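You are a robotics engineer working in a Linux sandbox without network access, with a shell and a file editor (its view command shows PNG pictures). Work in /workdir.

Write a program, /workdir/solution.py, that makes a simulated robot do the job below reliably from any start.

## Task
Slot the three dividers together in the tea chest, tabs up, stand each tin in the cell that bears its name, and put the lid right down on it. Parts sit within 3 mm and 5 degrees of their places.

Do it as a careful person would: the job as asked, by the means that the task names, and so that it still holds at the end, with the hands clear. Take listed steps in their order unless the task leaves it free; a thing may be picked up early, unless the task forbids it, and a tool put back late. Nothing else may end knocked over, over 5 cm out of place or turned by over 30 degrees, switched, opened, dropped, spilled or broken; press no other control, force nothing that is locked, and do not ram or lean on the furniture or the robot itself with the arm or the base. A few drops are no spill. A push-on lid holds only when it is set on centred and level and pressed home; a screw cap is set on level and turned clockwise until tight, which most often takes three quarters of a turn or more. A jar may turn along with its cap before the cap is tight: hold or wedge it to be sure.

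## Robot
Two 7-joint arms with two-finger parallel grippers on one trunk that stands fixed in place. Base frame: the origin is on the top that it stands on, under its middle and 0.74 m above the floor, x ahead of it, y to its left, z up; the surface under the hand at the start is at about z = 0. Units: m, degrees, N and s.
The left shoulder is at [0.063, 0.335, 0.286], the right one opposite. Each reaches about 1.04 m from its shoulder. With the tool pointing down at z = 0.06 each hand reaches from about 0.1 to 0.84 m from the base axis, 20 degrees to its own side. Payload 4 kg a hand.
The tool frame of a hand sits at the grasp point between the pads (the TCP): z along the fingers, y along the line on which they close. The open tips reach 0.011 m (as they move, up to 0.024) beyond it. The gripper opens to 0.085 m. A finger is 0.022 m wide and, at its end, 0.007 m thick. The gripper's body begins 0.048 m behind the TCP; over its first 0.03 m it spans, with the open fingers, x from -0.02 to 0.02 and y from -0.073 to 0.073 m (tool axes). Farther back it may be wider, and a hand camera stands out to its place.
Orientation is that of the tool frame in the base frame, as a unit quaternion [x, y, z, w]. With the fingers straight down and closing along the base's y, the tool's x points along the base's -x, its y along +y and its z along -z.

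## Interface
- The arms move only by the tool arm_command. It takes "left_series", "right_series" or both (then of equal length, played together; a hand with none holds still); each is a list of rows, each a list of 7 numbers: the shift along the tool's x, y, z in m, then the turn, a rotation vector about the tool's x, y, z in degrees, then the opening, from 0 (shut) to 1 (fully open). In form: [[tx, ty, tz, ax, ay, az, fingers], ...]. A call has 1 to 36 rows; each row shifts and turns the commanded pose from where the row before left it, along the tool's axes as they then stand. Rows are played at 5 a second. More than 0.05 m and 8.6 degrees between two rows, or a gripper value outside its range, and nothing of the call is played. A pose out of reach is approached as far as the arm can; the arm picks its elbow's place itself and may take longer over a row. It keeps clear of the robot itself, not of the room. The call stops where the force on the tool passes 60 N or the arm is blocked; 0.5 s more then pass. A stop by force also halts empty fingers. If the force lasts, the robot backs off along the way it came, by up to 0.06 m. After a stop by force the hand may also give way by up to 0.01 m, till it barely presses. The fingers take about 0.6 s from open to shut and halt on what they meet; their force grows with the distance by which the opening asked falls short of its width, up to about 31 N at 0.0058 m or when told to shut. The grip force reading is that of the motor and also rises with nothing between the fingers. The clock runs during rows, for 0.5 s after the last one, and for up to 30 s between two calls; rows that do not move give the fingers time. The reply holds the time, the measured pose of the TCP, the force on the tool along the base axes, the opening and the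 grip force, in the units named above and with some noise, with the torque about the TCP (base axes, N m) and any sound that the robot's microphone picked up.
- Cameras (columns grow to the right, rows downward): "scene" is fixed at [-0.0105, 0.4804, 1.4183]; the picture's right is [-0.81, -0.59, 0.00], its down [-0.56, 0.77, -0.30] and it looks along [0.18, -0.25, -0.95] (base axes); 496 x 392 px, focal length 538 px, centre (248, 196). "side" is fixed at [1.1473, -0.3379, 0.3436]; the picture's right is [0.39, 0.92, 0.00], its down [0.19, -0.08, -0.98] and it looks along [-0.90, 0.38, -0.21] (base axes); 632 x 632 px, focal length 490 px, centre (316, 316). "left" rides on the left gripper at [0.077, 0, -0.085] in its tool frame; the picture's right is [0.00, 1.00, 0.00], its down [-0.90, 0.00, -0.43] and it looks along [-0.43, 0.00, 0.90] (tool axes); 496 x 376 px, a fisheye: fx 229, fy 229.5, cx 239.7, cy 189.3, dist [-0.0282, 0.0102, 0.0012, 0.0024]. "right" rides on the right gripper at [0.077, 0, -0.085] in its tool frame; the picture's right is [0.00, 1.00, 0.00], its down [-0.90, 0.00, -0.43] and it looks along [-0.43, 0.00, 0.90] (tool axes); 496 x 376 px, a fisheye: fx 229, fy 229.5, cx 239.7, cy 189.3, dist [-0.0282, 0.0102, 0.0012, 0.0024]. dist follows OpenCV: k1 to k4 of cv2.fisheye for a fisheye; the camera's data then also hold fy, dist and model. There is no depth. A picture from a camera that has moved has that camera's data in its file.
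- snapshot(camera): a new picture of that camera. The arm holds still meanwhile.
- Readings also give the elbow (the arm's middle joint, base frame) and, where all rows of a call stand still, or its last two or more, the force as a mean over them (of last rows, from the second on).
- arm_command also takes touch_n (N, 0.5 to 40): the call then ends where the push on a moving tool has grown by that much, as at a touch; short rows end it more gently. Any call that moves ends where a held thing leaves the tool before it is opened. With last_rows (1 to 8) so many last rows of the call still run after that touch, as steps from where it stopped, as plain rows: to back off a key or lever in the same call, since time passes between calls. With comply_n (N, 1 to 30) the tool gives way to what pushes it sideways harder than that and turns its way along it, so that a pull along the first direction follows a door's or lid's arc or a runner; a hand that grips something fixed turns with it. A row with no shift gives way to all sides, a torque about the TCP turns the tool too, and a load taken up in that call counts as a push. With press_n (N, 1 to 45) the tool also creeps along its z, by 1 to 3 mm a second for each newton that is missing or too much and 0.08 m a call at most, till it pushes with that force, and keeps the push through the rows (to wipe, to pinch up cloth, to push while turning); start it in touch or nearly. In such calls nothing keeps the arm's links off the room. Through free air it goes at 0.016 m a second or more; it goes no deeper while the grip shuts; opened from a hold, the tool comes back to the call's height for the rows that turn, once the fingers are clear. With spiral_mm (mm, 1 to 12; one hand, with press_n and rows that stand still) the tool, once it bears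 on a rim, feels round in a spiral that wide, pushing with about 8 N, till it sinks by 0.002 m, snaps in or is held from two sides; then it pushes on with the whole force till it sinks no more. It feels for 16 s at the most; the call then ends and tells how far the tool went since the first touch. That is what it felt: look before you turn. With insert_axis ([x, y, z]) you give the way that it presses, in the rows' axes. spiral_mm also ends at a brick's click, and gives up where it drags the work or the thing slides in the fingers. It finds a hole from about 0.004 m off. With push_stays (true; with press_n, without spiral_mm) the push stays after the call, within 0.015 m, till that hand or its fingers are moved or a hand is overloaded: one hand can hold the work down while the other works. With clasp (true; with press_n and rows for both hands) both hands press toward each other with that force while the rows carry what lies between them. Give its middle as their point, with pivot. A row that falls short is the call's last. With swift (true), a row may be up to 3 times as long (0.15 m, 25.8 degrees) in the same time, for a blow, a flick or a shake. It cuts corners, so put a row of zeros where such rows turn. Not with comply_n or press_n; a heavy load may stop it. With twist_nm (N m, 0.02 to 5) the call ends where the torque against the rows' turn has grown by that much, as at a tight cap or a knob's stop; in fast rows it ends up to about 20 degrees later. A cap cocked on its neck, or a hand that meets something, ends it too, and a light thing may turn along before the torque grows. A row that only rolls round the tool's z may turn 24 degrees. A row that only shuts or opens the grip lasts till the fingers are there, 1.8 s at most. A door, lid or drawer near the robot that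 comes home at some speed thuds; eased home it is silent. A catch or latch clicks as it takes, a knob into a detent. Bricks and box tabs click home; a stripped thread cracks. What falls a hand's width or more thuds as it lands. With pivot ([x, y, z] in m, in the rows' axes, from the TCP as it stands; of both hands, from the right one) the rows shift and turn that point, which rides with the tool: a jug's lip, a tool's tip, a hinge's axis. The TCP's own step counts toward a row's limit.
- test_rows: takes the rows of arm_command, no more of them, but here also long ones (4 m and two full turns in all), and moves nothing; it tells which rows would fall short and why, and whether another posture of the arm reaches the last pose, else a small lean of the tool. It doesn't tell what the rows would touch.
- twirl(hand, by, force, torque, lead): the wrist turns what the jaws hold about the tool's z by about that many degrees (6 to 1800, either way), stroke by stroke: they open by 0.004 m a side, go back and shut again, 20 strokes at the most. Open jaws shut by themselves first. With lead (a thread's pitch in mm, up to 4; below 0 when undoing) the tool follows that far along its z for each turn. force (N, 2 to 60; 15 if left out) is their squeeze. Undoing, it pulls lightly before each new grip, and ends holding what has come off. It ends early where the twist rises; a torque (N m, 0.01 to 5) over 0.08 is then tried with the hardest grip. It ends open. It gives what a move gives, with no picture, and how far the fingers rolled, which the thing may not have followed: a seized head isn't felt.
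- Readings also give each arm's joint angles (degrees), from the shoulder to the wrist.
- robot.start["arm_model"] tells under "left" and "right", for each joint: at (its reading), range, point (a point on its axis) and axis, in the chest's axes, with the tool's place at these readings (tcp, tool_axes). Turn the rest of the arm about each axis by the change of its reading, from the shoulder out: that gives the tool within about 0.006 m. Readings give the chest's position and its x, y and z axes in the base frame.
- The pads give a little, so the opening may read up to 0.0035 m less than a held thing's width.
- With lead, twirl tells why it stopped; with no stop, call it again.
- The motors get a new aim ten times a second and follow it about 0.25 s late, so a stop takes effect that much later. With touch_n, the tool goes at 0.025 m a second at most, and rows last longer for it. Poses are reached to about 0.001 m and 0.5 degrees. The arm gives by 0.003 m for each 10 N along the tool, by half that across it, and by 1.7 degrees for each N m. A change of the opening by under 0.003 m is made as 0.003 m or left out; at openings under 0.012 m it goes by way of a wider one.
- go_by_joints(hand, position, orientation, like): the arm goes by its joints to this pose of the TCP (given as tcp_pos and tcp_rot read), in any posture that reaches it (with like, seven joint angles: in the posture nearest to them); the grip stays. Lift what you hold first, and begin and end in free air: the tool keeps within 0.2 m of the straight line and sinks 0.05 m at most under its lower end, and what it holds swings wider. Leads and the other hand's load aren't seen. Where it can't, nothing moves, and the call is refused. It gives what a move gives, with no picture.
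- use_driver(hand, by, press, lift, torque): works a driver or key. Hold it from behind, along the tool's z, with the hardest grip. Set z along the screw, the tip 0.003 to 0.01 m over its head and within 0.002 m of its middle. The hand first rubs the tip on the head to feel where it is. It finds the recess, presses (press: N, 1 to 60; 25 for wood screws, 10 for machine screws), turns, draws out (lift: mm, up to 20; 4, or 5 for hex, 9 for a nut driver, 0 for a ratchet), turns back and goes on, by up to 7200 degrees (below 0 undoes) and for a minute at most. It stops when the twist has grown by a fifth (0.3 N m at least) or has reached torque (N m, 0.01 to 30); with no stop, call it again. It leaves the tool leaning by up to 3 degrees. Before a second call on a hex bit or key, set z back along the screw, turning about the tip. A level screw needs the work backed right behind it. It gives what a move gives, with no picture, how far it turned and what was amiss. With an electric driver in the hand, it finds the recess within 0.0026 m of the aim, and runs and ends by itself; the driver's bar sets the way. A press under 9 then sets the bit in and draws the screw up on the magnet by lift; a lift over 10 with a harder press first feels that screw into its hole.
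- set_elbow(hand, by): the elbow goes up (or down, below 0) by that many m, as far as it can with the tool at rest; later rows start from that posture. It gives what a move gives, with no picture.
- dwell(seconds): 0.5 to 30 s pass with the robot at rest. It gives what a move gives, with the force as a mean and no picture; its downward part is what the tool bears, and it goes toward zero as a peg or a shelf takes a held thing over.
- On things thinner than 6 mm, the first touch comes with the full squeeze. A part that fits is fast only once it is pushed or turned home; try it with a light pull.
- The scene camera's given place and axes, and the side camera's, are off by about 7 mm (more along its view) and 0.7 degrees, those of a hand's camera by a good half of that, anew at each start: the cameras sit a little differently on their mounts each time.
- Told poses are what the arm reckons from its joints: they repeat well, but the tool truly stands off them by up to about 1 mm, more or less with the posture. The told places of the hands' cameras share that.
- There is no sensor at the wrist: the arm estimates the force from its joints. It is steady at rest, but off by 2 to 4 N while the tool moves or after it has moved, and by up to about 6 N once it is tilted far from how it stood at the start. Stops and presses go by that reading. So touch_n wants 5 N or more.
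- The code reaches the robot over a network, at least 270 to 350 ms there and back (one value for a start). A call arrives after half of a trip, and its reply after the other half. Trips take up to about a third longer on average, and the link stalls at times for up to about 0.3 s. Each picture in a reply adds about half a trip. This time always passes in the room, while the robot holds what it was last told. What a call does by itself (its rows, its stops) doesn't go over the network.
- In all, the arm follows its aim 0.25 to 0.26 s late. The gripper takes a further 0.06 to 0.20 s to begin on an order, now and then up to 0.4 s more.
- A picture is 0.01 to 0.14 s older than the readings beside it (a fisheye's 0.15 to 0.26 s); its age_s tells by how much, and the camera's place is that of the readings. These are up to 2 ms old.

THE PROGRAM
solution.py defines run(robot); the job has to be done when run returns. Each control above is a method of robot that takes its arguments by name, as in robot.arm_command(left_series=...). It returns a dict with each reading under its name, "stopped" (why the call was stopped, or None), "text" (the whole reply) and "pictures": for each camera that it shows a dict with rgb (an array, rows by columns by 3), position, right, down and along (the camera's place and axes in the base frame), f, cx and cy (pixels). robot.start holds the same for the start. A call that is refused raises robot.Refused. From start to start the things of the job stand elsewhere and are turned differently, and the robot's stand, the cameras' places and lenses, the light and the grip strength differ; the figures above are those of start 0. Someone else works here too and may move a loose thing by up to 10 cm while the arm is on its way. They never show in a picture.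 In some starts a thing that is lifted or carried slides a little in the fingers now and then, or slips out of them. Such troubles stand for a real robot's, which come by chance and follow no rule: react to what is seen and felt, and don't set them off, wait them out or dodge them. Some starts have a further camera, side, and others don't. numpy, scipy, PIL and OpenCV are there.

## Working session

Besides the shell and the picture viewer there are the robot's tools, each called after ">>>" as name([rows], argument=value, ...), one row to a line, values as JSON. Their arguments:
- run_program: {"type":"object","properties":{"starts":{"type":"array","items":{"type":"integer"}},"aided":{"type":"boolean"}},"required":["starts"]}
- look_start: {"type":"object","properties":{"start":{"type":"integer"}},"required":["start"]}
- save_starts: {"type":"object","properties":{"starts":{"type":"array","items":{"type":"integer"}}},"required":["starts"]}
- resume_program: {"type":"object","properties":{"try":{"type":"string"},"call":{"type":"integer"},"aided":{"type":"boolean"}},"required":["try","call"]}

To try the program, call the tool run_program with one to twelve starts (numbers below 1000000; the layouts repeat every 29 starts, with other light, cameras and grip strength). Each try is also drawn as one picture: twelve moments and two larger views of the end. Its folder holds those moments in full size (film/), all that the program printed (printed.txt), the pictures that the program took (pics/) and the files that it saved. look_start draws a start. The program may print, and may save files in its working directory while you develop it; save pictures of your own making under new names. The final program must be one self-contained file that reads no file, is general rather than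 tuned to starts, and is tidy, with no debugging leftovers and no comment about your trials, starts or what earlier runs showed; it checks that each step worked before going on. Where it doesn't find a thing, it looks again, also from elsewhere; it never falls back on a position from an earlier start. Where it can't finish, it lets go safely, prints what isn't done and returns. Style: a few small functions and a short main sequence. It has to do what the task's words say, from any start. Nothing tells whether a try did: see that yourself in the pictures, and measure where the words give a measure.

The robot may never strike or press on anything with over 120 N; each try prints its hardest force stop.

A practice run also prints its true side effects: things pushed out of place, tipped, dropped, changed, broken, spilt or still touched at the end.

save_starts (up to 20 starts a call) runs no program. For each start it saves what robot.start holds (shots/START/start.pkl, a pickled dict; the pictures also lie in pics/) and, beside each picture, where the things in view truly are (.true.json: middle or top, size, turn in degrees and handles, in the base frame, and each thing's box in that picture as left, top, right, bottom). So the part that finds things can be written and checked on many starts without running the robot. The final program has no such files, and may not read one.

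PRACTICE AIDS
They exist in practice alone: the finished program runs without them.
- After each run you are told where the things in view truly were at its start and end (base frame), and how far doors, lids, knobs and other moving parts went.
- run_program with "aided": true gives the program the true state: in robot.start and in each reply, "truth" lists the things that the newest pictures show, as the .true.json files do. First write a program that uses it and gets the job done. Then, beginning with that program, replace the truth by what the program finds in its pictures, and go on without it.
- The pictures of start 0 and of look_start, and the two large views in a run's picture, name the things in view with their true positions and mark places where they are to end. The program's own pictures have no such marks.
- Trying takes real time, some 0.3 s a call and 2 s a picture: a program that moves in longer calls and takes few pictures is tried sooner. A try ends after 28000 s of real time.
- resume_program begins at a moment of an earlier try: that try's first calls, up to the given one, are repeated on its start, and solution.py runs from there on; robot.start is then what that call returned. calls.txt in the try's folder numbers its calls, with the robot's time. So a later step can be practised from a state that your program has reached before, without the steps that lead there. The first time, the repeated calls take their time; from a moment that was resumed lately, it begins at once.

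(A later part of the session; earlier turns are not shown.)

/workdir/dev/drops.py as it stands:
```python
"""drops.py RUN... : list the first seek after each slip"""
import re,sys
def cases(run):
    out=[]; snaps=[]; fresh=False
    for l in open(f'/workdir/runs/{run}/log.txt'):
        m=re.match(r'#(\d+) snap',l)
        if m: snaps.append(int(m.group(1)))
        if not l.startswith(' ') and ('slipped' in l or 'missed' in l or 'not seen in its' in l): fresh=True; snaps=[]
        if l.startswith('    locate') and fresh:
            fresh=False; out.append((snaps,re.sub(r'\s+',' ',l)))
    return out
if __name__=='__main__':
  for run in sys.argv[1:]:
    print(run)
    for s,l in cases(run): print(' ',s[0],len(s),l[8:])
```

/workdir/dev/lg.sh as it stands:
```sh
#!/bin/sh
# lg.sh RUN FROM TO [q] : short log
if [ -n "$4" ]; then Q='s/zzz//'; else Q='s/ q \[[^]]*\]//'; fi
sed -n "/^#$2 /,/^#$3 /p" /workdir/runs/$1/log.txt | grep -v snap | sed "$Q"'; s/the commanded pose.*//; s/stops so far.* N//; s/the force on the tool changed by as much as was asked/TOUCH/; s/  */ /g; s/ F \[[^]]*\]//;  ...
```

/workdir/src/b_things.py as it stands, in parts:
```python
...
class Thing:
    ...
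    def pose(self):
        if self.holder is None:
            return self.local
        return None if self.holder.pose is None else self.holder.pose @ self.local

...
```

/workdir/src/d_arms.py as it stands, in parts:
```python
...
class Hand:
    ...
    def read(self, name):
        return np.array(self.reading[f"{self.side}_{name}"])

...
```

>>> run_program(starts=[0,1,14,4,6,7], aided=true)

```text
start 0: the program ran to its end; ended at 775 s after 226 calls; force stops 0; side effects: none; picture: runs/013_start0/film.png
truly, at the start (base frame, m): tea chest middle [0.267, 0.061, 0.027], turned 86.0 degrees; mint tin middle [0.07, 0.437, 0.031], turned -166.0 degrees; assam tin middle [0.364, 0.367, 0.031], turned 121.0 degrees; earl grey tin middle [0.124, 0.124, 0.031], turned -140.0 degrees; lemon tin middle [0.447, 0.256, 0.031], turned -176.0 degrees; rooibos tin middle [0.186, 0.281, 0.031], turned -58.0 degrees; breakfast tin middle [0.409, 0.481, 0.031], turned -148.0 degrees; twin tab divider middle [0.246, -0.149, 0.035], turned 178.0 degrees; long divider middle [0.247, -0.104, 0.035], turned 178.0 degrees; middle tab divider middle [0.244, -0.194, 0.035], turned 178.0 degrees; tea chest lid middle [0.322, -0.343, 0.028], turned 166.0 degrees; divider stand middle [0.246, -0.149, 0.011], turned 88.0 degrees
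truly, at the end (base frame, m): tea chest middle [0.267, 0.061, 0.027], turned 86.0 degrees; mint tin middle [0.07, 0.437, 0.031], turned -166.0 degrees; assam tin middle [0.364, 0.367, 0.031], turned 121.0 degrees; earl grey tin middle [0.124, 0.124, 0.031], turned -140.0 degrees; lemon tin middle [0.447, 0.256, 0.031], turned -176.0 degrees; rooibos tin middle [0.186, 0.281, 0.031], turned -58.0 degrees; breakfast tin middle [0.409, 0.481, 0.031], turned -148.0 degrees; twin tab divider middle [0.264, 0.003, 0.039], turned 177.0 degrees; long divider middle [0.268, 0.06, 0.039], turned 86.0 degrees; middle tab divider middle [0.268, 0.076, 0.039], turned -3.0 degrees; tea chest lid middle [0.322, -0.343, 0.028], turned 166.0 degrees; mug middle [0.01, -0.5, 0.048], turned -140.0 degrees
#43 t160 the twin tab divider slipped out of the fingers
#62 t230 the twin tab divider slipped out of the fingers
#99 t358 the long divider slipped out of the fingers
#119 t428 the long divider slipped out of the fingers
#138 t491 the long divider slipped out of the fingers
#176 t611 the middle tab divider slipped out of the fingers
#196 t672 the middle tab divider slipped out of the fingers
#226 t775 not done: lemon tin, rooibos tin, breakfast tin, mint tin, assam tin, earl grey tin, lid

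start 1: the program ran to its end; ended at 1134 s after 316 calls; force stops 0; side effects: none; picture: runs/013_start1/film.png
truly, at the start (base frame, m): tea chest middle [0.327, 0.039, 0.027], turned -106.0 degrees; mint tin middle [0.372, -0.26, 0.031], turned -113.0 degrees; assam tin middle [0.176, -0.192, 0.031], turned -71.0 degrees; earl grey tin middle [0.394, -0.152, 0.031], turned -101.0 degrees; lemon tin middle [0.288, -0.185, 0.031], turned 82.0 degrees; rooibos tin middle [0.488, -0.235, 0.031], turned -166.0 degrees; breakfast tin middle [0.289, -0.454, 0.031], turned 103.0 degrees; twin tab divider middle [0.252, 0.273, 0.035], turned 9.0 degrees; long divider middle [0.259, 0.228, 0.035], turned 9.0 degrees; middle tab divider middle [0.245, 0.317, 0.035], turned 9.0 degrees; tea chest lid middle [0.345, 0.434, 0.028], turned -178.0 degrees; divider stand middle [0.252, 0.273, 0.011], turned -81.0 degrees; mug middle [0.59, -0.5, 0.048], turned 40.0 degrees
truly, at the end (base frame, m): tea chest middle [0.314, 0.043, 0.027], turned -107.0 degrees; mint tin middle [0.372, -0.26, 0.031], turned -113.0 degrees; assam tin middle [0.176, -0.192, 0.031], turned -71.0 degrees; earl grey tin middle [0.394, -0.152, 0.031], turned -101.0 degrees; lemon tin middle [0.288, -0.185, 0.031], turned 82.0 degrees; rooibos tin middle [0.488, -0.235, 0.031], turned -166.0 degrees; breakfast tin middle [0.289, -0.454, 0.031], turned 103.0 degrees; twin tab divider middle [0.331, 0.098, 0.039], turned -17.0 degrees; long divider middle [0.315, 0.044, 0.039], turned -107.0 degrees; middle tab divider middle [0.31, 0.029, 0.039], turned -17.0 degrees; tea chest lid middle [0.345, 0.434, 0.028], turned -178.0 degrees; mug middle [0.59, -0.5, 0.048],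 turned 40.0 degrees; mug middle [0.59, 0.6, 0.048], turned 40.0 degrees; divider stand middle [0.252, 0.272, 0.011], turned -80.0 degrees
#43 t153 the twin tab divider slipped out of the fingers
#63 t227 the twin tab divider slipped out of the fingers
#102 t355 the long divider slipped out of the fingers
#134 t461 the long divider slipped out of the fingers
#173 t579 the middle tab divider slipped out of the fingers
#192 t635 the middle tab divider slipped out of the fingers
#203 t672 there is no room for the hands
#231 t845 the middle tab divider had to be dragged clear
#255 t945 the middle tab divider had to be dragged clear
#316 t1134 not done: lemon tin, rooibos tin, breakfast tin, mint tin, assam tin, earl grey tin, lid

start 14: the program ran to its end; ended at 758 s after 200 calls; force stops 0; side effects: none; picture: runs/013_start14/film.png
truly, at the start (base frame, m): tea chest middle [0.341, -0.004, 0.027], turned 168.0 degrees; mint tin middle [0.136, 0.39, 0.031], turned 81.0 degrees; assam tin middle [0.456, 0.194, 0.031], turned 43.0 degrees; earl grey tin middle [0.16, 0.108, 0.031], turned -175.0 degrees; lemon tin middle [0.291, 0.174, 0.031], turned 100.0 degrees; rooibos tin middle [0.181, 0.292, 0.031], turned -1.0 degrees; breakfast tin middle [0.418, 0.431, 0.031], turned -32.0 degrees; twin tab divider middle [0.433, -0.214, 0.035], turned -173.0 degrees; long divider middle [0.427, -0.169, 0.035], turned -173.0 degrees; middle tab divider middle [0.439, -0.258, 0.035], turned -173.0 degrees; tea chest lid middle [0.414, -0.397, 0.028], turned 165.0 degrees; divider stand middle [0.433, -0.214, 0.011], turned 97.0 degrees
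truly, at the end (base frame, m): tea chest middle [0.341, -0.004, 0.027], turned 168.0 degrees; mint tin middle [0.136, 0.39, 0.031], turned 81.0 degrees; assam tin middle [0.456, 0.194, 0.031], turned 43.0 degrees; earl grey tin middle [0.16, 0.108, 0.031], turned -175.0 degrees; lemon tin middle [0.291, 0.174, 0.031], turned 100.0 degrees; rooibos tin middle [0.181, 0.292, 0.031], turned -1.0 degrees; breakfast tin middle [0.418, 0.431, 0.031], turned -32.0 degrees; twin tab divider middle [0.425, -0.185, 0.025], turned -168.0 degrees; long divider middle [0.419, -0.135, 0.035], turned -166.0 degrees; middle tab divider middle [0.437, -0.227, 0.035], turned -166.0 degrees; tea chest lid middle [0.414, -0.397, 0.028], turned 165.0 degrees; mug middle [0.06, 0.55, 0.048], turned -140.0 degrees; mug middle [0.06, -0.55, 0.048], turned -140.0 degrees; divider stand middle [0.424, -0.182, 0.011], turned 104.0 degrees
#43 t146 the twin tab divider slipped out of the fingers
#59 t217 the twin tab divider had to be dragged clear
#77 t291 the twin tab divider was missed by the fingers
#95 t360 the twin tab divider was missed by the fingers
#112 t429 the twin tab divider was missed by the fingers
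#130 t501 the twin tab divider was missed by the fingers
#148 t570 the twin tab divider was missed by the fingers
#164 t628 the twin tab divider was missed by the fingers
#181 t689 the twin tab divider was missed by the fingers
#198 t750 the twin tab divider was missed by the fingers
#200 t758 not done: twin tab divider, long divider, middle tab divider, lemon tin, rooibos tin, breakfast tin, mint tin, assam tin, earl grey tin, lid

start 4: the program ran to its end; ended at 715 s after 201 calls; force stops 0; side effects: none; picture: runs/013_start4/film.png
truly, at the start (base frame, m): tea chest middle [0.314, -0.006, 0.027], turned -82.0 degrees; mint tin middle [0.281, 0.279, 0.031], turned 141.0 degrees; assam tin middle [0.384, 0.321, 0.031], turned 73.0 degrees; earl grey tin middle [0.225, 0.176, 0.031], turned 47.0 degrees; lemon tin middle [0.527, 0.13, 0.031], turned -110.0 degrees; rooibos tin middle [0.335, 0.185, 0.031], turned 122.0 degrees; breakfast tin middle [0.456, 0.451, 0.031], turned -5.0 degrees; twin tab divider middle [0.219, -0.228, 0.035], turned -169.0 degrees; long divider middle [0.21, -0.184, 0.035], turned -169.0 degrees; middle tab divider middle [0.227, -0.272, 0.035], turned -169.0 degrees; tea chest lid middle [0.296, -0.45, 0.028], turned 47.0 degrees; divider stand middle [0.219, -0.228, 0.011], turned 101.0 degrees
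truly, at the end (base frame, m): tea chest middle [0.314, -0.006, 0.027], turned -82.0 degrees; mint tin middle [0.281, 0.279, 0.031], turned 141.0 degrees; assam tin middle [0.384, 0.321, 0.031], turned 73.0 degrees; earl grey tin middle [0.225, 0.176, 0.031], turned 47.0 degrees; lemon tin middle [0.527, 0.13, 0.031], turned -110.0 degrees; rooibos tin middle [0.335, 0.185, 0.031], turned 122.0 degrees; breakfast tin middle [0.456, 0.451, 0.031], turned -5.0 degrees; twin tab divider middle [0.267, -0.038, 0.039], turned 95.0 degrees; long divider middle [0.21, -0.184, 0.035], turned -169.0 degrees; middle tab divider middle [0.227, -0.272, 0.035], turned -169.0 degrees; tea chest lid middle [0.296, -0.45, 0.028], turned 47.0 degrees; mug middle [0.06, -0.55, 0.048], turned -140.0 degrees; mug middle [0.06, 0.55, 0.048], turned -140.0 degrees; divider stand middle [0.219, -0.228, 0.011], turned 101.0 degrees
#43 t152 the twin tab divider slipped out of the fingers
#60 t214 the twin tab divider was missed by the fingers
#77 t277 the twin tab divider was missed by the fingers
#94 t338 the twin tab divider was missed by the fingers
#111 t399 the twin tab divider was missed by the fingers
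#128 t463 the twin tab divider was missed by the fingers
#145 t523 the twin tab divider was missed by the fingers
#162 t582 the twin tab divider was missed by the fingers
#179 t644 the twin tab divider was missed by the fingers
#199 t708 the twin tab divider slipped out of the fingers
#201 t715 not done: twin tab divider, long divider, middle tab divider, lemon tin, rooibos tin, breakfast tin, mint tin, assam tin, earl grey tin, lid

start 6: the program ran to its end; ended at 1462 s after 402 calls; force stops 0; side effects: tc over is still touched; picture: runs/013_start6/film.png
truly, at the start (base frame, m): tea chest middle [0.334, -0.017, 0.027], turned 89.0 degrees; mint tin middle [0.328, 0.415, 0.031], turned -179.0 degrees; assam tin middle [0.518, 0.2, 0.031], turned -123.0 degrees; earl grey tin middle [0.131, 0.207, 0.031], turned 33.0 degrees; lemon tin middle [0.32, 0.174, 0.031], turned 16.0 degrees; rooibos tin middle [0.296, 0.319, 0.031], turned 102.0 degrees; breakfast tin middle [0.454, 0.471, 0.031], turned -53.0 degrees; twin tab divider middle [0.228, -0.224, 0.035], turned 178.0 degrees; long divider middle [0.229, -0.179, 0.035], turned 178.0 degrees; middle tab divider middle [0.226, -0.269, 0.035], turned 178.0 degrees; tea chest lid middle [0.318, -0.455, 0.028], turned 131.0 degrees; divider stand middle [0.228, -0.224, 0.011], turned 88.0 degrees
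truly, at the end (base frame, m): tea chest middle [0.334, -0.017, 0.027], turned 89.0 degrees; mint tin middle [0.328, 0.415, 0.031], turned -179.0 degrees; assam tin middle [0.518, 0.2, 0.031], turned -123.0 degrees; earl grey tin middle [0.131, 0.207, 0.031], turned 33.0 degrees; lemon tin middle [0.32, 0.174, 0.031], turned 16.0 degrees; rooibos tin middle [0.296, 0.319, 0.031], turned 102.0 degrees; breakfast tin middle [0.454, 0.471, 0.031], turned -53.0 degrees; twin tab divider middle [0.333, -0.075, 0.039], turned 179.0 degrees; long divider middle [0.334, -0.017, 0.039], turned 89.0 degrees; middle tab divider middle [0.357, 0.472, 0.243], turned 24.0 degrees; tea chest lid middle [0.318, -0.455, 0.028], turned 131.0 degrees; mug middle [0.06, -0.55, 0.048], turned -140.0 degrees; mug middle [0.06, 0.55, 0.048], turned -140.0 degrees; divider stand middle [0.227, -0.227, 0.011], turned 89.0 degrees
#43 t153 the twin tab divider slipped out of the fingers
#63 t227 the twin tab divider slipped out of the fingers
#82 t298 the twin tab divider slipped out of the fingers
#132 t459 the long divider slipped out of the fingers
#153 t534 the long divider slipped out of the fingers
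#192 t666 the middle tab divider slipped out of the fingers
#224 t775 the middle tab divider slipped out of the fingers
#251 t887 the middle tab divider had to be dragged clear
#269 t956 the middle tab divider was missed by the fingers
#295 t1062 the middle tab divider had to be dragged clear
#314 t1131 the middle tab divider slipped out of the fingers
#329 t1193 the middle tab divider had to be dragged clear
#350 t1275 the middle tab divider slipped out of the fingers
#375 t1365 the middle tab divider did not come up
#399 t1448 the right hand missed the middle tab divider
#402 t1461 not done: middle tab divider, lemon tin, rooibos tin, breakfast tin, mint tin, assam tin, earl grey tin, lid

start 7: the program ran to its end; ended at 1971 s after 540 calls; force stops 0; side effects: none; picture: runs/013_start7/film.png
truly, at the start (base frame, m): tea chest middle [0.276, 0.025, 0.027], turned -20.0 degrees; mint tin middle [0.157, 0.484, 0.031], turned 133.0 degrees; assam tin middle [0.413, 0.365, 0.031], turned 44.0 degrees; earl grey tin middle [0.169, 0.249, 0.031], turned -17.0 degrees; lemon tin middle [0.428, 0.24, 0.031], turned 72.0 degrees; rooibos tin middle [0.271, 0.353, 0.031], turned 96.0 degrees; breakfast tin middle [0.539, 0.346, 0.031], turned 171.0 degrees; twin tab divider middle [0.269, -0.169, 0.035], turned 172.0 degrees; long divider middle [0.275, -0.124, 0.035], turned 172.0 degrees; middle tab divider middle [0.262, -0.214, 0.035], turned 172.0 degrees; tea chest lid middle [0.347, -0.388, 0.028], turned 137.0 degrees; divider stand middle [0.269, -0.169, 0.011], turned 82.0 degrees
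truly, at the end (base frame, m): tea chest middle [0.276, 0.025, 0.027], turned -20.0 degrees; mint tin middle [0.157, 0.484, 0.031], turned 133.0 degrees; assam tin middle [0.413, 0.365, 0.031], turned 44.0 degrees; earl grey tin middle [0.169, 0.249, 0.031], turned -17.0 degrees; lemon tin middle [0.428, 0.24, 0.031], turned 72.0 degrees; rooibos tin middle [0.271, 0.353, 0.031], turned 96.0 degrees; breakfast tin middle [0.539, 0.346, 0.031], turned 171.0 degrees; twin tab divider middle [0.222, 0.044, 0.039], turned 70.0 degrees; long divider middle [0.276, 0.025, 0.039], turned -20.0 degrees; middle tab divider middle [0.291, 0.02, 0.039], turned -110.0 degrees; tea chest lid middle [0.347, -0.388, 0.028], turned 137.0 degrees; divider stand middle [0.264, -0.169, 0.011], turned 82.0 degrees; mug middle [0.01, -0.5, 0.048], turned -140.0 degrees
#43 t153 the twin tab divider slipped out of the fingers
#60 t213 the twin tab divider did not come up
#88 t316 the twin tab divider slipped out of the fingers
#116 t417 the twin tab divider was missed by the fingers
#141 t506 the twin tab divider did not come up
#180 t653 the twin tab divider was missed by the fingers
#235 t832 the long divider slipped out of the fingers
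#251 t901 the long divider had to be dragged clear
#294 t1056 the long divider slipped out of the fingers
#321 t1152 the long divider was missed by the fingers
#345 t1258 the long divider had to be dragged clear
#369 t1358 the long divider had to be dragged clear
#396 t1459 the long divider did not come up
#447 t1651 the middle tab divider slipped out of the fingers
#479 t1764 the middle tab divider slipped out of the fingers
#498 t1832 the middle tab divider did not come up
#540 t1971 not done: lemon tin, rooibos tin, breakfast tin, mint tin, assam tin, earl grey tin, lid
```

```bash
cd /workdir; W=170 dev/lg.sh 013_start4 53 62; echo ----; W=170 dev/lg.sh 013_start14 52 60;  W=170 dev/lg.sh 013_start14 70 78; cd dev; python drops.py 013_start4 013_start14 013_start6 013_start7 013_start1 | cut -c1-60 | awk '{printf "%s | ", $0}' | cut -c1-2500
```

```text
#53 t182 R arm 4 [285.3 -43.6 171.4] w85.2 
 locate twin tab divider [1.42 0.91] spot [284.52 -11.53 101.8 ] centre [275.85 -37.21 38.65] up [-0. -0. 1.] x [0.04 1. 0. ] true [277. -38.] z10 yaw 88.0 tilt 0 
#55 t200 R arm 17 [ 402.2 -501.4 273.2] w85.2 
 choose_grip twin tab divider left 5 [403.02 -57.56 63.74 -34.76 0.15 -0.18 -0. ] 
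#56 t206 L arm 22 [277. -9. 118.5] w21.2 
#57 t207 L arm 4 [276.9 -8.7 98.3] w21.2 
#58 t210 L arm 14 [277.3 -9. 71.7] w21.2 {'touch_n': 8} !! stopped in row 10 (left hand): TOUCH; 
#59 t212 L arm 4 [277.4 -9.2 71.7] w21.2 
#60 t214 L arm 8 [277.7 -9.3 127.1] w21.2 
 TROUBLE in pick_up the twin tab divider was missed by the fingers
the twin tab divider was missed by the fingers
#61 t219 L arm 22 [398.4 500.6 271.8] w21.2 
#62 t221 L arm 2 [398.5 500.4 271.5] w85.2 
----
#52 t176 R arm 36 [ 429.5 -201.4 171.9] w85.2 
#53 t177 R arm 1 [ 429.3 -201.3 171.9] w85.2 
 locate twin tab divider [2.15 0.7 ] spot [ 430.92 -170.07 100.41] centre [ 434.28 -235.2 37.48] up [ 0.11 -0.83 0.56] x [-0.99 -0.13 -0. ] true [ 433. -235.] z19 yaw -17
#55 t196 R arm 12 [ 396.9 -499.4 272.5] w85.2 
 TROUBLE in choose_grip there is no room for the hands
 TROUBLE in choose_grip there is no room for the hands
 choose_drag twin tab divider left [ 395.3 -228.06 56.26] [-50. 0. 0.] 
#56 t206 L arm 35 [ 396.9 -228.1 81.4] w0.0 
#57 t210 L arm 22 [ 397. -228.1 59.6] w0.0 {'touch_n': 6} !! stopped in row 16 (left hand): TOUCH; 
#58 t215 L arm 20 [ 347.6 -228.5 46.3] w0.0 {'press_n': 7} 
#59 t217 L arm 8 [ 347.4 -228.1 101.5] w0.0 
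 drag done 
 TROUBLE in pick_up the twin tab divider had to be dragged clear
the twin tab divider had to be dragged clear
#60 t225 L arm 33 [397.9 499.4 272.1] w0.0 
 locate twin tab divider [2.21 0.66] spot [ 431.22 -211.27 21.38] centre [ 425.38 -225.53 24.46] up [ 0.23 -0.97 -0.01] x [0.97 0.23 0.01] true [ 424. -225.] z22 yaw -167
#71 t267 R arm 12 [ 397. -499.6 271.8] w85.2 
 TROUBLE in choose_grip there is no room for the hands
 choose_grip twin tab divider left 58 [ 657.54 -59.48 43.82 -107.15 -0.57 -0.55 0. ] 
#72 t275 L arm 34 [ 396.6 -233.5 99.7] w74.5 
#73 t277 L arm 4 [ 396.8 -232.8 79.8] w74.5 
#74 t281 L arm 19 [ 397.1 -232.4 37.3] w74.5 {'touch_n': 8} 
#75 t287 L arm 2 [ 397.6 -233.9 40.5] w62.7 
#76 t289 L arm 2 [ 397. -232.3 37.4] w74.8 
#77 t291 L arm 8 [ 396.2 -233.2 92.1] w74.8 
 TROUBLE in pick_up the twin tab divider was missed by the fingers
the twin tab divider was missed by the fingers
#78 t299 L arm 34 [398. 500.3 271.9] w74.8 
013_start4 |   47 4 twin tab divider [1.42 0.91] spot [284.52 -11.53 101. |   64 4 twin tab divider [1.46 0.87] spot [275.93 -37.12 9.65 |   81 4 twin tab divider [1.44 0.87] spot [275.52 -37.32 9.44 |   98 4 twin tab divider [1.44 0.89] spot [275.87 -37.27 9.75 |   115 4 twin tab divider [1.43 0.88] spot [275.72 -37.17 9.5 |   132 4 twin tab divider [1.42 0.89] spot [275.9 -36.9 9.85] |   149 4 twin tab divider [1.45 0.88] spot [276.02 -37.38 9.5 |   166 4 twin tab divider [1.44 0.9 ] spot [275.75 -37.22 9.5 |   183 5 twin tab divider [1.47 0.84] spot [275.82 -36.96 9.9 | 013_start14 |   47 8 twin tab divider [2.15 0.7 ] spot [ 430.92 -170.07 10 |   81 4 twin tab divider [2.22 0.6 ] spot [ 418.67 -197.31 24 |   97 4 twin tab divider [2.2 0.61] spot [ 419.29 -196.4 25.4 |   116 4 twin tab divider [2.19 0.57] spot [ 420.09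 -195.06 2 |   134 4 twin tab divider [2.19 0.64] spot [ 422.07 -194.54 2 |   150 4 twin tab divider [2.04 0.61] spot [ 423.76 -195.69 2 |   168 4 twin tab divider [2.09 0.68] spot [ 419.76 -156.77 2 |   185 4 twin tab divider [2.09 0.68] spot [ 420.53 -157.18 2 | 013_start6 |   47 5 twin tab divider [0.49 0.78] spot [ 227.96 -225.06 97 |   67 5 twin tab divider [1.77 0.78] spot [331.8 -76.17 88.88 |   84 12 twin tab divider [1.77 0.64] spot [439.41 23.24 150. |   136 5 long divider [1.07 0.67] spot [ 229.53 -179.76 76.13 |   157 10 long divider [1.16 0.67] spot [ 235.63 -176.17 100. |   196 7 middle tab divider [1.8 0.87] spot [331.64 -0.43 101 |   229 12 middle tab divider [2. 0.63] spot [260.27 28.54 148 |   274 13 middle tab divider [1.32 0.43] spot [224.81 -81.93  |   316 9 middle tab divider [1.96 0.56] spot [304.76 1.35 127 |   352 17 middle tab divider [0.97 0.47] spot [521.74 13.96 1 | 013_start7 |   45 13 twin tab divider [1.91 0.8 ] spot [224.32 46.97 102. |   92 8 twin tab divider [1.31 0.57] spot [334.14 61.1 160.41 |   118 19 twin tab divider [1.63 0.48] spot [518.4 107.97 2.6 |   184 14 twin tab divider [1.99 0.57] spot [333.64 198.31 3. |   239 15 long divider [2.42 0.56] spot [272.94 -66.27 101.97 |   296 8 long divider [1.84 0.45] spot [386.54 -74.65 128.94] |   325 39 long divider [1.86 0.45] spot [ 449.15 -104.11 -1.9 |   451 7 middle tab divider [2.23 0.69] spot [ 281.37 -173.95 |   484 18 middle tab divider [2.25 0.61] spot [312.14 72.24 1 | 013_start1 |   47 5 twin tab divider [0.43 0.84] spot [251.69 273.65 63.5 |   67 10 twin tab divider [1.13 0.87] spot [345.67 93.36 74.7 |   106 7 long divider [2.15 0.9 ] spot [3
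```

```bash
cd /workdir; cat > dev/ev.sh <<'E'
#!/bin/sh
# ev.sh RUN FROM TO : events only
sed -n "/^#$2 /,/^#$3 /p" /workdir/runs/$1/log.txt | awk '/^#/{n=$1} /!!|touch_n|press_n/{print; next} /^    [a-z]/{if ($1!="measure" && $1!="find" && $1!="sameness" && $2!="done") print n, $0; next} /^[a-zD]/{print n, $0}' | sed 's/ q \[[^]]*\]//; s/the commanded pose.*//; s/stops so far.* N//; s/the force on the tool changed by as much as was asked/TOUCH/; s/stopped in row/row/; s/([a-z]* hand)//; s/ tab divider//; s/ divider//; s/spot \[[^]]*\]//; s/ F \[[^]]*\]//; s/([0-9.]*s)//; s/\(\.[0-9]\)[0-9]/\1/g; s/  */ /g; s/\[ /[/g; s/ \]/]/g' | cut -c1-${W:-170}
E
chmod +x dev/ev.sh; dev/ev.sh 013_start7 45 182
```

```text
#52 locate twin [1.9 0.8] centre [262.3 8.5 38.0] up [0.9 -0.0 -0.1] x [-0.0 0.9 -0.4] true [263. 9.] z7 yaw 91.0 tilt 98 
#54 choose_grip twin left 58 [413.2 -52.8 69.4 -39.6 -8.0 3.7 -0.2] 
#57 t208 L arm 19 [265.5 -19.7 63.1] w74.3 {'touch_n': 8} 
#59 fit twin 0.2 [232.0 9.6 42.1 58.4 83.5 46.] true [258. 11.] z7 yaw 91.0 tilt 98 
#60 the twin did not come up
#75 choose_meeting [512.8 -4.2 230. 144.8 58.0 -15.2 -8.5] [391.8 28.8 245.0 -71.7 30.6 -0.4 -0.1] 
#77 measure_load twin 0.6 in hand [2.9 1.5 5.9 -1.6 -1.8 -0.3] true [502. 2.] z192 yaw -42.0 tilt 30 
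#79 fit twin 0.8 [510.2 14.2 197.2 29.3 -10.3 -41.6] true [502. 2.] z192 yaw -42.0 tilt 30 
#81 t297 R arm 14 [513.3 -27. 243.5] w28.8 {'touch_n': 8} 
#86 DROP twin 6 False
#88 the twin slipped out of the fingers
#99 locate twin [1.3 0.5] centre [505.9 133.4 0.8] up [-0.4 0.9 -0.0] x [-0.9 -0.4 0.] true [507. 135.] z0 yaw -154.0 tilt 90 
#108 locate twin [1.7 0.4] centre [506.0 134.1 0.8] up [-0.4 0.9 -0.0] x [-0.9 -0.4 -0.] true [507. 135.] z0 yaw -154.0 tilt 90 
#109 choose_grip twin left 58 [492.5 -19.5 20.5 44.8 -3.5 0.0 -0.] 
#112 t408 L arm 19 [534.6 145.9 17.6] w74.1 {'touch_n': 8} !! row 19 : TOUCH; 
#114 t412 L arm 2 [536. 147.1 28.9] w0.0 !! row 2 : the held thing left the tool; 
#116 the twin was missed by the fingers
#125 locate twin [1.6 0.4] centre [519.3 105.6 0.4] up [-0.3 0.9 -0.0] x [-0.9 -0.3 -0.0] true [520. 106.] z0 yaw -159.0 tilt 90 
#133 locate twin [1.7 0.4] centre [519.2 106.2 0.4] up [-0.3 0.9 -0.0] x [0.9 0.3 -0.] true [520. 106.] z0 yaw -159.0 tilt 90 
#135 choose_grip twin left 58 [486.0 -28.0 20.0 48.6 -1.0 -0.0 0.] 
#138 t501 L arm 19 [492.1 94.5 15.7] w75.2 {'touch_n': 8} 
#140 fit twin 0.3 [530.4 80.3 0.9 -90. -16.2 16.0] true [520. 108.] z0 yaw -159.0 tilt 90 
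#141 the twin did not come up
#144 t521 L arm 17 [320.1 158.4 20.2] w58.0 {'touch_n': 6} !! row 13 : TOUCH; 
#172 locate twin [1.9 0.5] centre [307.4 186.1 1.] up [-0.9 -0.4 -0.0] x [-0.4 0.9 -0.] true [307. 185.] z0 yaw -65.0 tilt 90 
#173 choose_grip twin right 58 [535.7 63.7 20.7 51.2 -4.2 -0.2 0.0] 
#176 t645 R arm 19 [318.3 158.8 17.9] w74.3 {'touch_n': 8} !! row 19 : TOUCH; 
#180 the twin was missed by the fingers
```

```bash
cd /workdir; dev/ev.sh 013_start7 294 420;  dev/ev.sh 013_start7 484 505
```

```text
#294 the long slipped out of the fingers
#303 locate long [1.8 0.4] centre [449.0 -116.1 0.2] up [-0.1 0.9 -0.0] x [0.9 0.1 0.0] true [449. -117.] z0 yaw 9.0 tilt 90 
#312 locate long [1.8 0.4] centre [453.7 -132.7 -0.2] up [0.1 -0.9 0.0] x [0.9 0.1 0.0] true [449. -117.] z0 yaw 9.0 tilt 90 
#314 choose_grip long left 40 [634.9 -41.5 22.7 -129.2 3.2 -0.5 -0.0] 
#317 t1144 L arm 19 [542.6 -108.1 21.4] w56.4 {'touch_n': 8} !! row 18 : TOUCH; 
#321 the long was missed by the fingers
#332 locate long [1.8 0.4] centre [453.1 -146.3 2.0] up [0.0 -1. 0.0] x [1. 0.0 0.] true [451. -129.] z0 yaw 2.0 tilt 90 
#340 locate long [1.9 0.5] centre [449.8 -129.9 9.1] up [-0.0 0.9 0.3] x [1. 0.0 0.] true [451. -129.] z0 yaw 2.0 tilt 90 
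#341 choose_drag long left [448.9 -126.0 37.2] [50. 0. 0.] 
#343 t1251 L arm 19 [449.6 -126.9 29.1] w0.0 {'touch_n': 6} !! row 19 : TOUCH; 
#344 t1256 L arm 20 [498. -128.7 29.1] w0.0 {'press_n': 7} 
#345 the long had to be dragged clear
#356 locate long [1.8 0.4] centre [499.9 -129.6 3.3] up [-0.0 1. 0.0] x [1. 0.0 0.] true [500. -130.] z0 yaw 2.0 tilt 90 
#365 locate long [1.9 0.4] centre [501.0 -131.3 9.8] up [-0.0 0.9 0.3] x [1. 0.0 0.] true [500. -130.] z0 yaw 2.0 tilt 90 
#366 choose_drag long left [500.1 -127.4 38.0] [15. 0. 0.] 
#368 t1356 L arm 19 [501. -126.7 28.9] w0.0 {'touch_n': 6} 
#369 the long had to be dragged clear
#380 locate long [1.9 0.4] centre [500.7 -129.5 2.1] up [-0.0 1. 0.0] x [1. 0.0 -0.] true [500. -130.] z0 yaw 2.0 tilt 90 
#389 locate long [2.0 0.4] centre [500.3 -128.5 -0.3] up [-0.0 1. 0.0] x [1. 0.0 -0.0] true [500. -130.] z0 yaw 2.0 tilt 90 
#390 choose_grip long left 40 [593.9 -53.6 23.1 55.7 1.2 -0.5 -0.0] 
#393 t1454 L arm 19 [410.3 -141.9 20.6] w56.8 {'touch_n': 8} 
#395 fit long 0.3 [500.8 -159.9 -0.9 -88.7 -0.8 1.8] true [501. -132.] z0 yaw 2.0 tilt 90 
#396 the long did not come up
#415 choose_meeting [512.8 -4.2 230. 144.8 58.0 -15.2 -8.5] [340.3 46.4 238.6 113.7 -29.1 -9.6 2.5] 
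#417 measure_load long 0.5 in hand [2.6 -0.7 -0.0 -0.2 -2.8 0.5] true [388. 58.] z174 yaw 155.0 tilt 32 
#419 fit long 0.3 [397.9 73.0 187.6 -17.9 -38.5 148.7] true [388. 58.] z174 yaw 155.0 tilt 32 
#491 locate middle [2.2 0.6] centre [336.6 170.3 1.4] up [-0.4 0.8 0.0] x [-0.8 -0.4 -0.0] true [337. 170.] z0 yaw 29.0 tilt 90 
#492 choose_grip middle left 40 [360.0 -24.7 24.4 53.0 1.2 0.5 0.0] 
#495 t1827 L arm 19 [388.6 183.6 19.9] w56.8 {'touch_n': 8} 
#497 fit middle 0.3 [349.9 144.5 0.7 29.3 -109.5 -112.2] true [338. 166.] z0 yaw 25.0 tilt 90 
#498 the middle did not come up
```

```bash
cd /workdir/dev; export OMP_NUM_THREADS=1 OPENBLAS_NUM_THREADS=1; cat drops.py; cat see_loc.py; ./ev.sh 013_start6 229 402
```

```text
"""drops.py RUN... : list the first seek after each slip"""
import re,sys
def cases(run):
    out=[]; snaps=[]; fresh=False
    for l in open(f'/workdir/runs/{run}/log.txt'):
        m=re.match(r'#(\d+) snap',l)
        if m: snaps.append(int(m.group(1)))
        if not l.startswith(' ') and ('slipped' in l or 'missed' in l or 'not seen in its' in l): fresh=True; snaps=[]
        if l.startswith('    locate') and fresh:
            fresh=False; out.append((snaps,re.sub(r'\s+',' ',l)))
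    return out
if __name__=='__main__':
  for run in sys.argv[1:]:
    print(run)
    for s,l in cases(run): print(' ',s[0],len(s),l[8:])
"""see_loc.py RUN:N[:home] ... : seek views with the located pose, and the gain of the main paint"""
import sys; sys.path.insert(0,'/workdir/dev')
from t_loc import *
rows=[]
for a in sys.argv[1:]:
    run,n,*h=a.split(':')
    for n,b,p,pics,last,T in seeks(run,n):
        p.put(b.chest.pose@p.home if h else pickle.load(open(f'/tmp/loc_{run}_{n}.pkl','rb'))); r1=[]; r2=[]
        for pic in pics:
            c=pic.project(carry(p.pose,p.high.max(0)*(0,0,.5))).round().astype(int).clip(90,(405,285))
            cut=lambda im: im[2*c[1]-130:2*c[1]+130,2*c[0]-170:2*c[0]+170]
            r1.append(cut(show(pic,[p],b.others(p))))
            e=Evidence(pic,b.others(p)); g=(e.gain[:,p.paint[0]]*(e.reach>0)).reshape(pic.coarse.shape[:2])
            r2.append(cut(cv2.resize(np.uint8(np.clip(128+42*g,0,255)),None,fx=4,fy=4,interpolation=0)[...,None].repeat(3,2)))
        rows+=[np.hstack(r+[r[0]*0]*(4-len(r))) for r in (r1,r2)]
cv2.imwrite('/workdir/pics/m.png',np.vstack(rows))
#236 locate middle [2. 0.6] centre [230.8 -96.9 2.3] up [-1. 0.0 -0.0] x [-0.0 -1. -0.0] true [230. -98.] z0 yaw -92.0 tilt 90 
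#246 locate middle [1.9 0.6] centre [230.4 -97.9 1.4] up [-1. 0.0 -0.] x [-0.0 -1. 0.0] true [230. -98.] z0 yaw -92.0 tilt 90 
#247 choose_drag middle left [238.7 -95.4 27.9] [-43.3 25. 0.] 
#249 t880 L arm 22 [238.2 -96. 28.8] w0.0 {'touch_n': 6} !! row 17 : TOUCH; 
#250 t885 L arm 20 [195.7 -72.9 28.8] w0.0 {'press_n': 7} 
#251 the middle had to be dragged clear
#262 locate middle [1.4 0.5] centre [195.8 -80.8 1.9] up [-1. 0.0 0.0] x [0.0 1. 0.] true [194. -80.] z0 yaw -92.0 tilt 90 
#263 choose_grip middle left 40 [595.7 -76.1 22.9 163.9 0.8 20.2 0.1] 
#267 t952 L arm 19 [201.9 -142.8 22.4] w56.4 {'touch_n': 8} !! row 15 : TOUCH; 
#269 the middle was missed by the fingers
#281 locate middle [1.3 0.4] centre [194.8 -80.7 1.3] up [-1. 0.0 0.0] x [0.0 1. 0.] true [194. -80.] z0 yaw -92.0 tilt 90 
#290 locate middle [1.3 0.5] centre [194.4 -80.6 -0.0] up [-1. 0.0 0.0] x [-0.0 -1. 0.] true [194. -80.] z0 yaw -92.0 tilt 90 
#291 choose_drag middle left [190.9 -86.1 26.7] [-25. 43.3 0.] 
#293 t1054 L arm 22 [188.3 -85.9 29.] w0.0 {'touch_n': 6} !! row 14 : TOUCH; 
#294 t1059 L arm 20 [164.3 -45.6 28.9] w0.0 {'press_n': 7} 
#295 the middle had to be dragged clear
#306 locate middle [1.2 0.6] centre [176.4 -49.0 2.6] up [-1. 0.0 0.0] x [-0.0 -1. -0.0] true [174. -48.] z0 yaw -92.0 tilt 90 
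#307 choose_grip middle left 40 [358.0 -68.1 25.9 -24.2 -1.0 -0.7 0.0] 
#310 t1123 L arm 19 [188.3 3.4 20.] w56.9 {'touch_n': 8} 
#312 fit middle 0.3 [205.1 -49.5 2.1 68.4 -69.2 -71.4] true [179. -49.] z0 yaw -92.0 tilt 90 
#314 t1131 L arm 26 [273.7 44.9 142.5] w0.0 !! row 10 : the held thing left the tool; 
#314 the middle slipped out of the fingers
#323 locate middle [1.9 0.5] centre [223.7 -36.5 1.1] up [-1. -0.0 0.0] x [0.0 -1. -0.] true [223. -37.] z0 yaw -87.0 tilt 90 
#325 choose_drag middle left [220.6 -42.3 27.7] [-43.3 25. 0.] 
#327 t1186 L arm 22 [220.5 -43.4 28.7] w0.0 {'touch_n': 6} !! row 16 : TOUCH; 
#328 t1191 L arm 20 [178.1 -18.7 28.8] w0.0 {'press_n': 7} 
#329 the middle had to be dragged clear
#340 locate middle [1.3 0.5] centre [187.7 -17.6 2.3] up [-1. -0.0 0.0] x [0.0 -1. -0.0] true [186. -17.] z0 yaw -87.0 tilt 90 
#341 choose_grip middle left 40 [328.0 -64.9 25.2 -22.1 -0.8 -0.3 0.] 
#344 t1258 L arm 19 [194.1 34.8 20.] w55.9 {'touch_n': 8} !! row 19 : TOUCH; 
#347 fit middle 0.4 [216.3 -15.0 1.9 70.0 -66.7 -68.1] true [187. -17.] z0 yaw -87.0 tilt 90 
#349 choose_meeting [573.9 -12.3 230. -13.6 -44.0 -9.3 3.7] [374.2 15.4 231.2 -55.4 44.8 -9.0 -3.7] 
#350 t1275 L arm 16 [479.5 39.5 229.8] w0.0 !! row 16 : the held thing left the tool; 
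#350 the middle slipped out of the fingers
#359 locate middle [0.9 0.4] centre [503.1 -13.7 0.7] up [-0.4 -0.8 -0.0] x [0.8 -0.4 0.0] true [502. -14.] z0 yaw -29.0 tilt 90 
#367 locate middle [1.0 0.4] centre [503.1 -13.1 0.8] up [-0.4 -0.8 -0.0] x [-0.8 0.4 -0.0] true [502. -14.] z0 yaw -29.0 tilt 90 
#369 choose_grip middle left 40 [607.6 -36.7 24.3 8.2 1.0 0.6 0.0] 
#372 t1360 L arm 19 [552.2 -31.8 20.] w56.9 {'touch_n': 8} 
#374 fit middle 0.4 [516.8 12.7 1.4 -29.2 -112.5 110.8] true [501. -17.] z0 yaw -29.0 tilt 90 
#375 the middle did not come up
#390 choose_meeting [513.1 -4.2 230. -35.1 -58.0 15.2 -8.5] [337.9 46.6 233.2 113.6 -30.5 -10.1 2.7] 
#392 measure_load middle 0.5 in hand [9.4 3.6 2.6 -0.8 -22.9 -1.3] true [421. 36.] z178 yaw -20.0 tilt 32 
#394 fit middle 0.1 [433.2 36.2 180.3 33.2 38.2 -172.3] true [421. 37.] z178 yaw -20.0 tilt 32 
#396 t1442 R arm 14 [383.4 5.2 243.7] w29.3 {'touch_n': 8} !! row 5 : TOUCH; 
#399 the right hand missed the middle
```

```bash
cd /workdir/dev; export OMP_NUM_THREADS=1 OPENBLAS_NUM_THREADS=1; python - <<'E'
s=open('drops.py').read()
s=s.replace("or 'missed' in l or","or 'missed' in l or 'dragged' in l or 'put down' in l or").replace("if m: snaps.append(int(m.group(1)))","if m and fresh: snaps.append(int(m.group(1)))")
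open('drops.py','w').write(s)
E
python drops.py 013_start7 | cut -c1-40 | tr '\n' '|'; python t_loc.py -f 296 013_start7;  python t_loc.py -f 92 013_start7; python see_loc.py 013_start7:296 013_start7:92
```

```text
013_start7|  45 4 twin tab divider [1.91 0.8 ] spot|  92 4 twin tab divider [1.31 0.57] spot|  118 4 twin tab divider [1.63 0.48] spo|  184 4 twin tab divider [1.99 0.57] spo|  239 4 long divider [2.42 0.56] spot [2|  255 4 long divider [2.33 0.36] spot [2|  296 4 long divider [1.84 0.45] spot [3|  325 4 long divider [1.86 0.45] spot [ |  349 4 long divider [1.81 0.44] spot [ |  373 4 long divider [1.94 0.44] spot [ |  451 4 middle tab divider [2.23 0.69] s|  484 4 middle tab divider [2.25 0.61] s|start7 296 long d gain 1.84 share 0.45 off [0. 1.] foot -3.6/0 tilt 92/90 10s
start7 92 twin t gain 1.31 share 0.57 off [-1. -2.] foot -3.7/0 tilt 94/90 12s
```

View /workdir/pics/m.png

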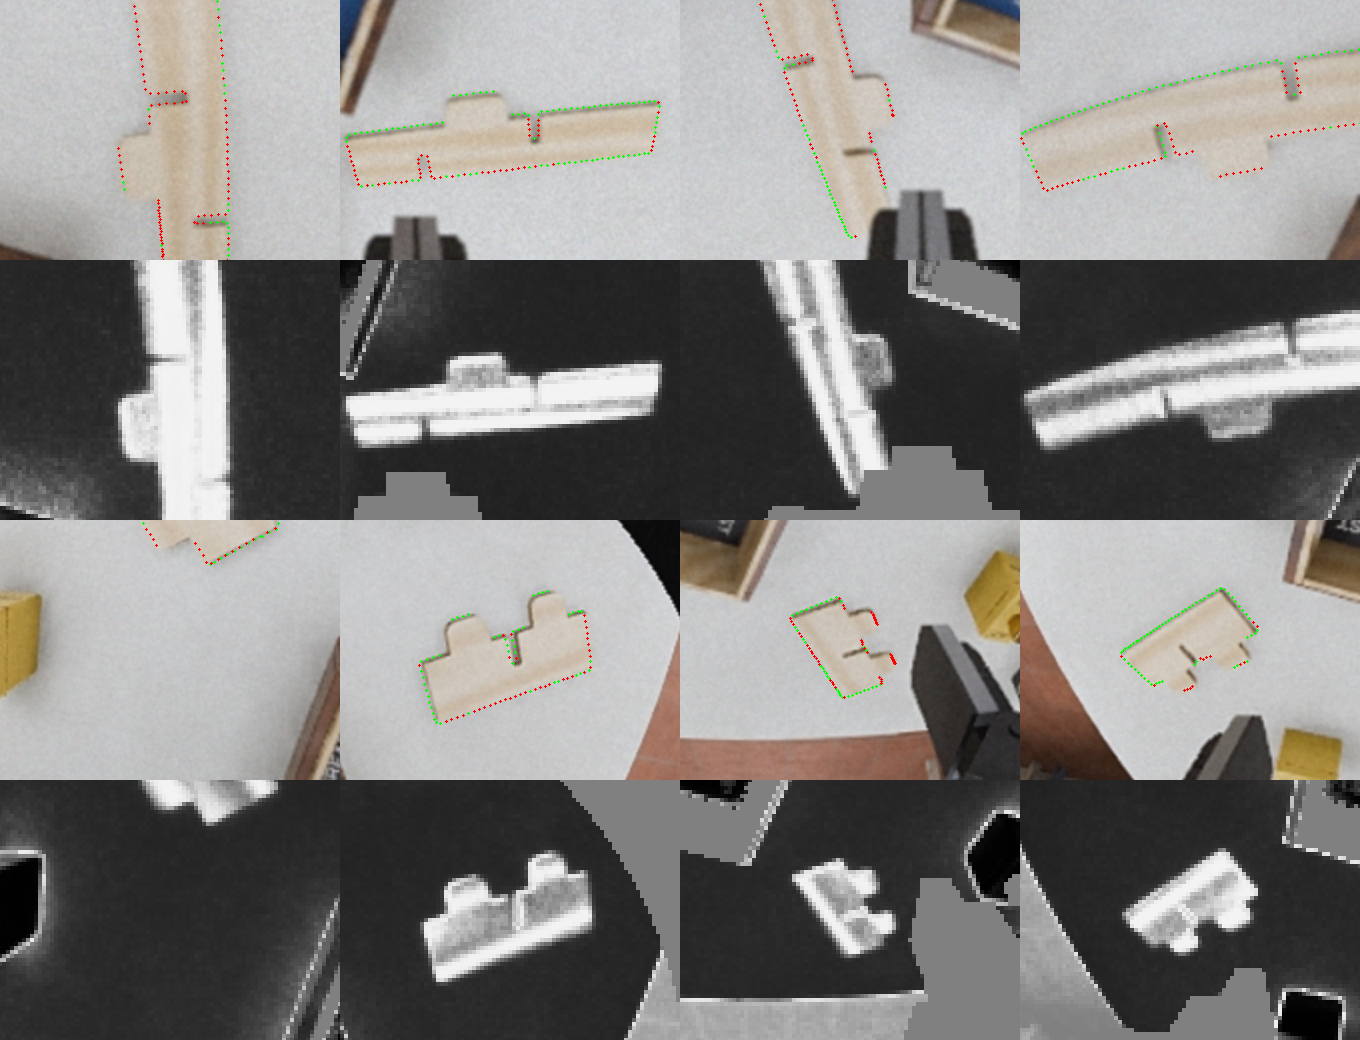

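```bash
cd /workdir/dev; ./ev.sh 013_start1 192 290;  ./ev.sh 013_start7 239 270; sed -n '/^#203 /,/^#206 /p' ../runs/013_start1/log.txt | cut -c1-120
```

```text
#192 the middle slipped out of the fingers
#201 locate middle [1.1 0.6] centre [358.3 152.2 34.2] up [-0.0 -0.4 0.8] x [0.9 -0.2 -0.0] true [360. 155.] z0 yaw -12.0 tilt 17 
#203 there is no room for the hands
#226 locate middle [1.7 0.8] centre [359.6 155.8 27.8] up [-0.0 -0.2 0.9] x [0.9 -0.2 -0.] true [360. 155.] z0 yaw -12.0 tilt 17 
#227 choose_drag middle left [366.7 149.3 75.7] [25. 43.3 0.] 
#229 t838 L arm 22 [366.7 148.1 79.5] w0.0 {'touch_n': 6} !! row 16 : TOUCH; 
#230 t842 L arm 20 [392.7 191.3 75.3] w0.0 {'press_n': 7} 
#231 the middle had to be dragged clear
#240 locate middle [2.2 0.3] centre [373.0 191.7 3.2] up [0.2 0.9 0.] x [0.9 -0.2 0.0] true [376. 192.] z0 yaw -13.0 tilt 90 
#248 locate middle [2.2 0.4] centre [376.1 191.4 4.0] up [0.1 0.9 0.0] x [0.9 -0.1 -0.0] true [376. 192.] z0 yaw -13.0 tilt 90 
#251 choose_drag middle left [371.8 183.9 30.4] [43.3 25. 0.] 
#253 t937 L arm 22 [372.5 183.2 28.9] w0.0 {'touch_n': 6} !! row 18 : TOUCH; 
#254 t942 L arm 20 [414.7 208.9 28.9] w0.0 {'press_n': 7} 
#255 the middle had to be dragged clear
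#264 locate middle [2.3 0.5] centre [402.6 209.0 2.1] up [0.2 0.9 0.] x [0.9 -0.2 0.0] true [404. 208.] z0 yaw -13.0 tilt 90 
#266 choose_grip middle left 40 [414.3 -20.0 25.1 7.1 0.1 0.3 0.] 
#269 t1001 L arm 19 [451. 187.5 19.9] w56.4 {'touch_n': 8} 
#271 fit middle 0.7 [395.9 179.2 2.0 -89.4 10.5 -11.1] true [404. 208.] z0 yaw -13.0 tilt 90 
#273 choose_meeting [513.1 -4.2 230. 115.1 46.4 -38.3 -17.3] [346.7 43.1 276.8 116.6 -29.2 -29.8 7.9] 
#275 measure_load middle 0.2 in hand [4.1 -0.9 -3.2 -0.4 -2.8 -0.5] true [505. -7.] z195 yaw 144.0 tilt 41 
#277 fit middle 0.2 [523.0 -7.3 219.0 -43.0 -34.9 136.0] true [505. -7.] z195 yaw 144.0 tilt 41 
#279 t1030 R arm 14 [502.9 -33.7 267.1] w28.8 {'touch_n': 8} 
#288 measure_load middle 0.9 in hand [-1.9 -0.6 -0.6 0.1 -0.6 0.2] true [324. 24.] z73 yaw -15.0 tilt 2 
#289 t1062 R arm 36 [299.8 31.6 100.3] w4.8 {'touch_n': 6} !! row 18 : TOUCH; 
#289 is_seated middle False [1.4 -0.2 35.7 0.1 -2.4 0.1] true [324. 25.] z44 yaw -16.0 tilt 2 
#246 locate long [2.4 0.5] centre [238.1 -96.7 17.4] up [-0.1 -0.8 0.5] x [-0.9 0.1 0.] true [238. -98.] z-1 yaw 171.0 tilt 55 
#247 choose_drag long left [243.5 -108.4 51.9] [-43.3 25. 0.] 
#249 t894 L arm 22 [244.2 -108.8 51.2] w0.0 {'touch_n': 6} !! row 18 : TOUCH; 
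#250 t899 L arm 20 [201.5 -83.2 33.6] w0.0 {'press_n': 7} 
#251 the long had to be dragged clear
#262 locate long [2.3 0.3] centre [208.2 -72.8 0.7] up [-0.1 -0.9 -0.] x [-0.9 0.1 0.0] true [211. -76.] z0 yaw 171.0 tilt 83 
#203 t672 L arm 2 [397.9 499.8 270.2] F [1.8, 0.0, 3.9] w84.8 q [ -8  12  23 100  -5  69   7]  
   TROUBLE in choose_grip there is no room for the hands
   TROUBLE in choose_grip there is no room for the hands
   TROUBLE in choose_drag there is no room for the hands
there is no room for the hands
#204 t704 L arm 8 [291.9 558.5 271. ] F [1.2, -1.3, 3.0] w84.8 q [-15   5  32 109  -3  67  -7]  
#205 snap left
#206 t709 L arm 17 [216.4 160.3 270. ] F [2.0, 0.5, 0.7] w84.8 q [ 29  -8 -15 121  -2  67 -18]  
```

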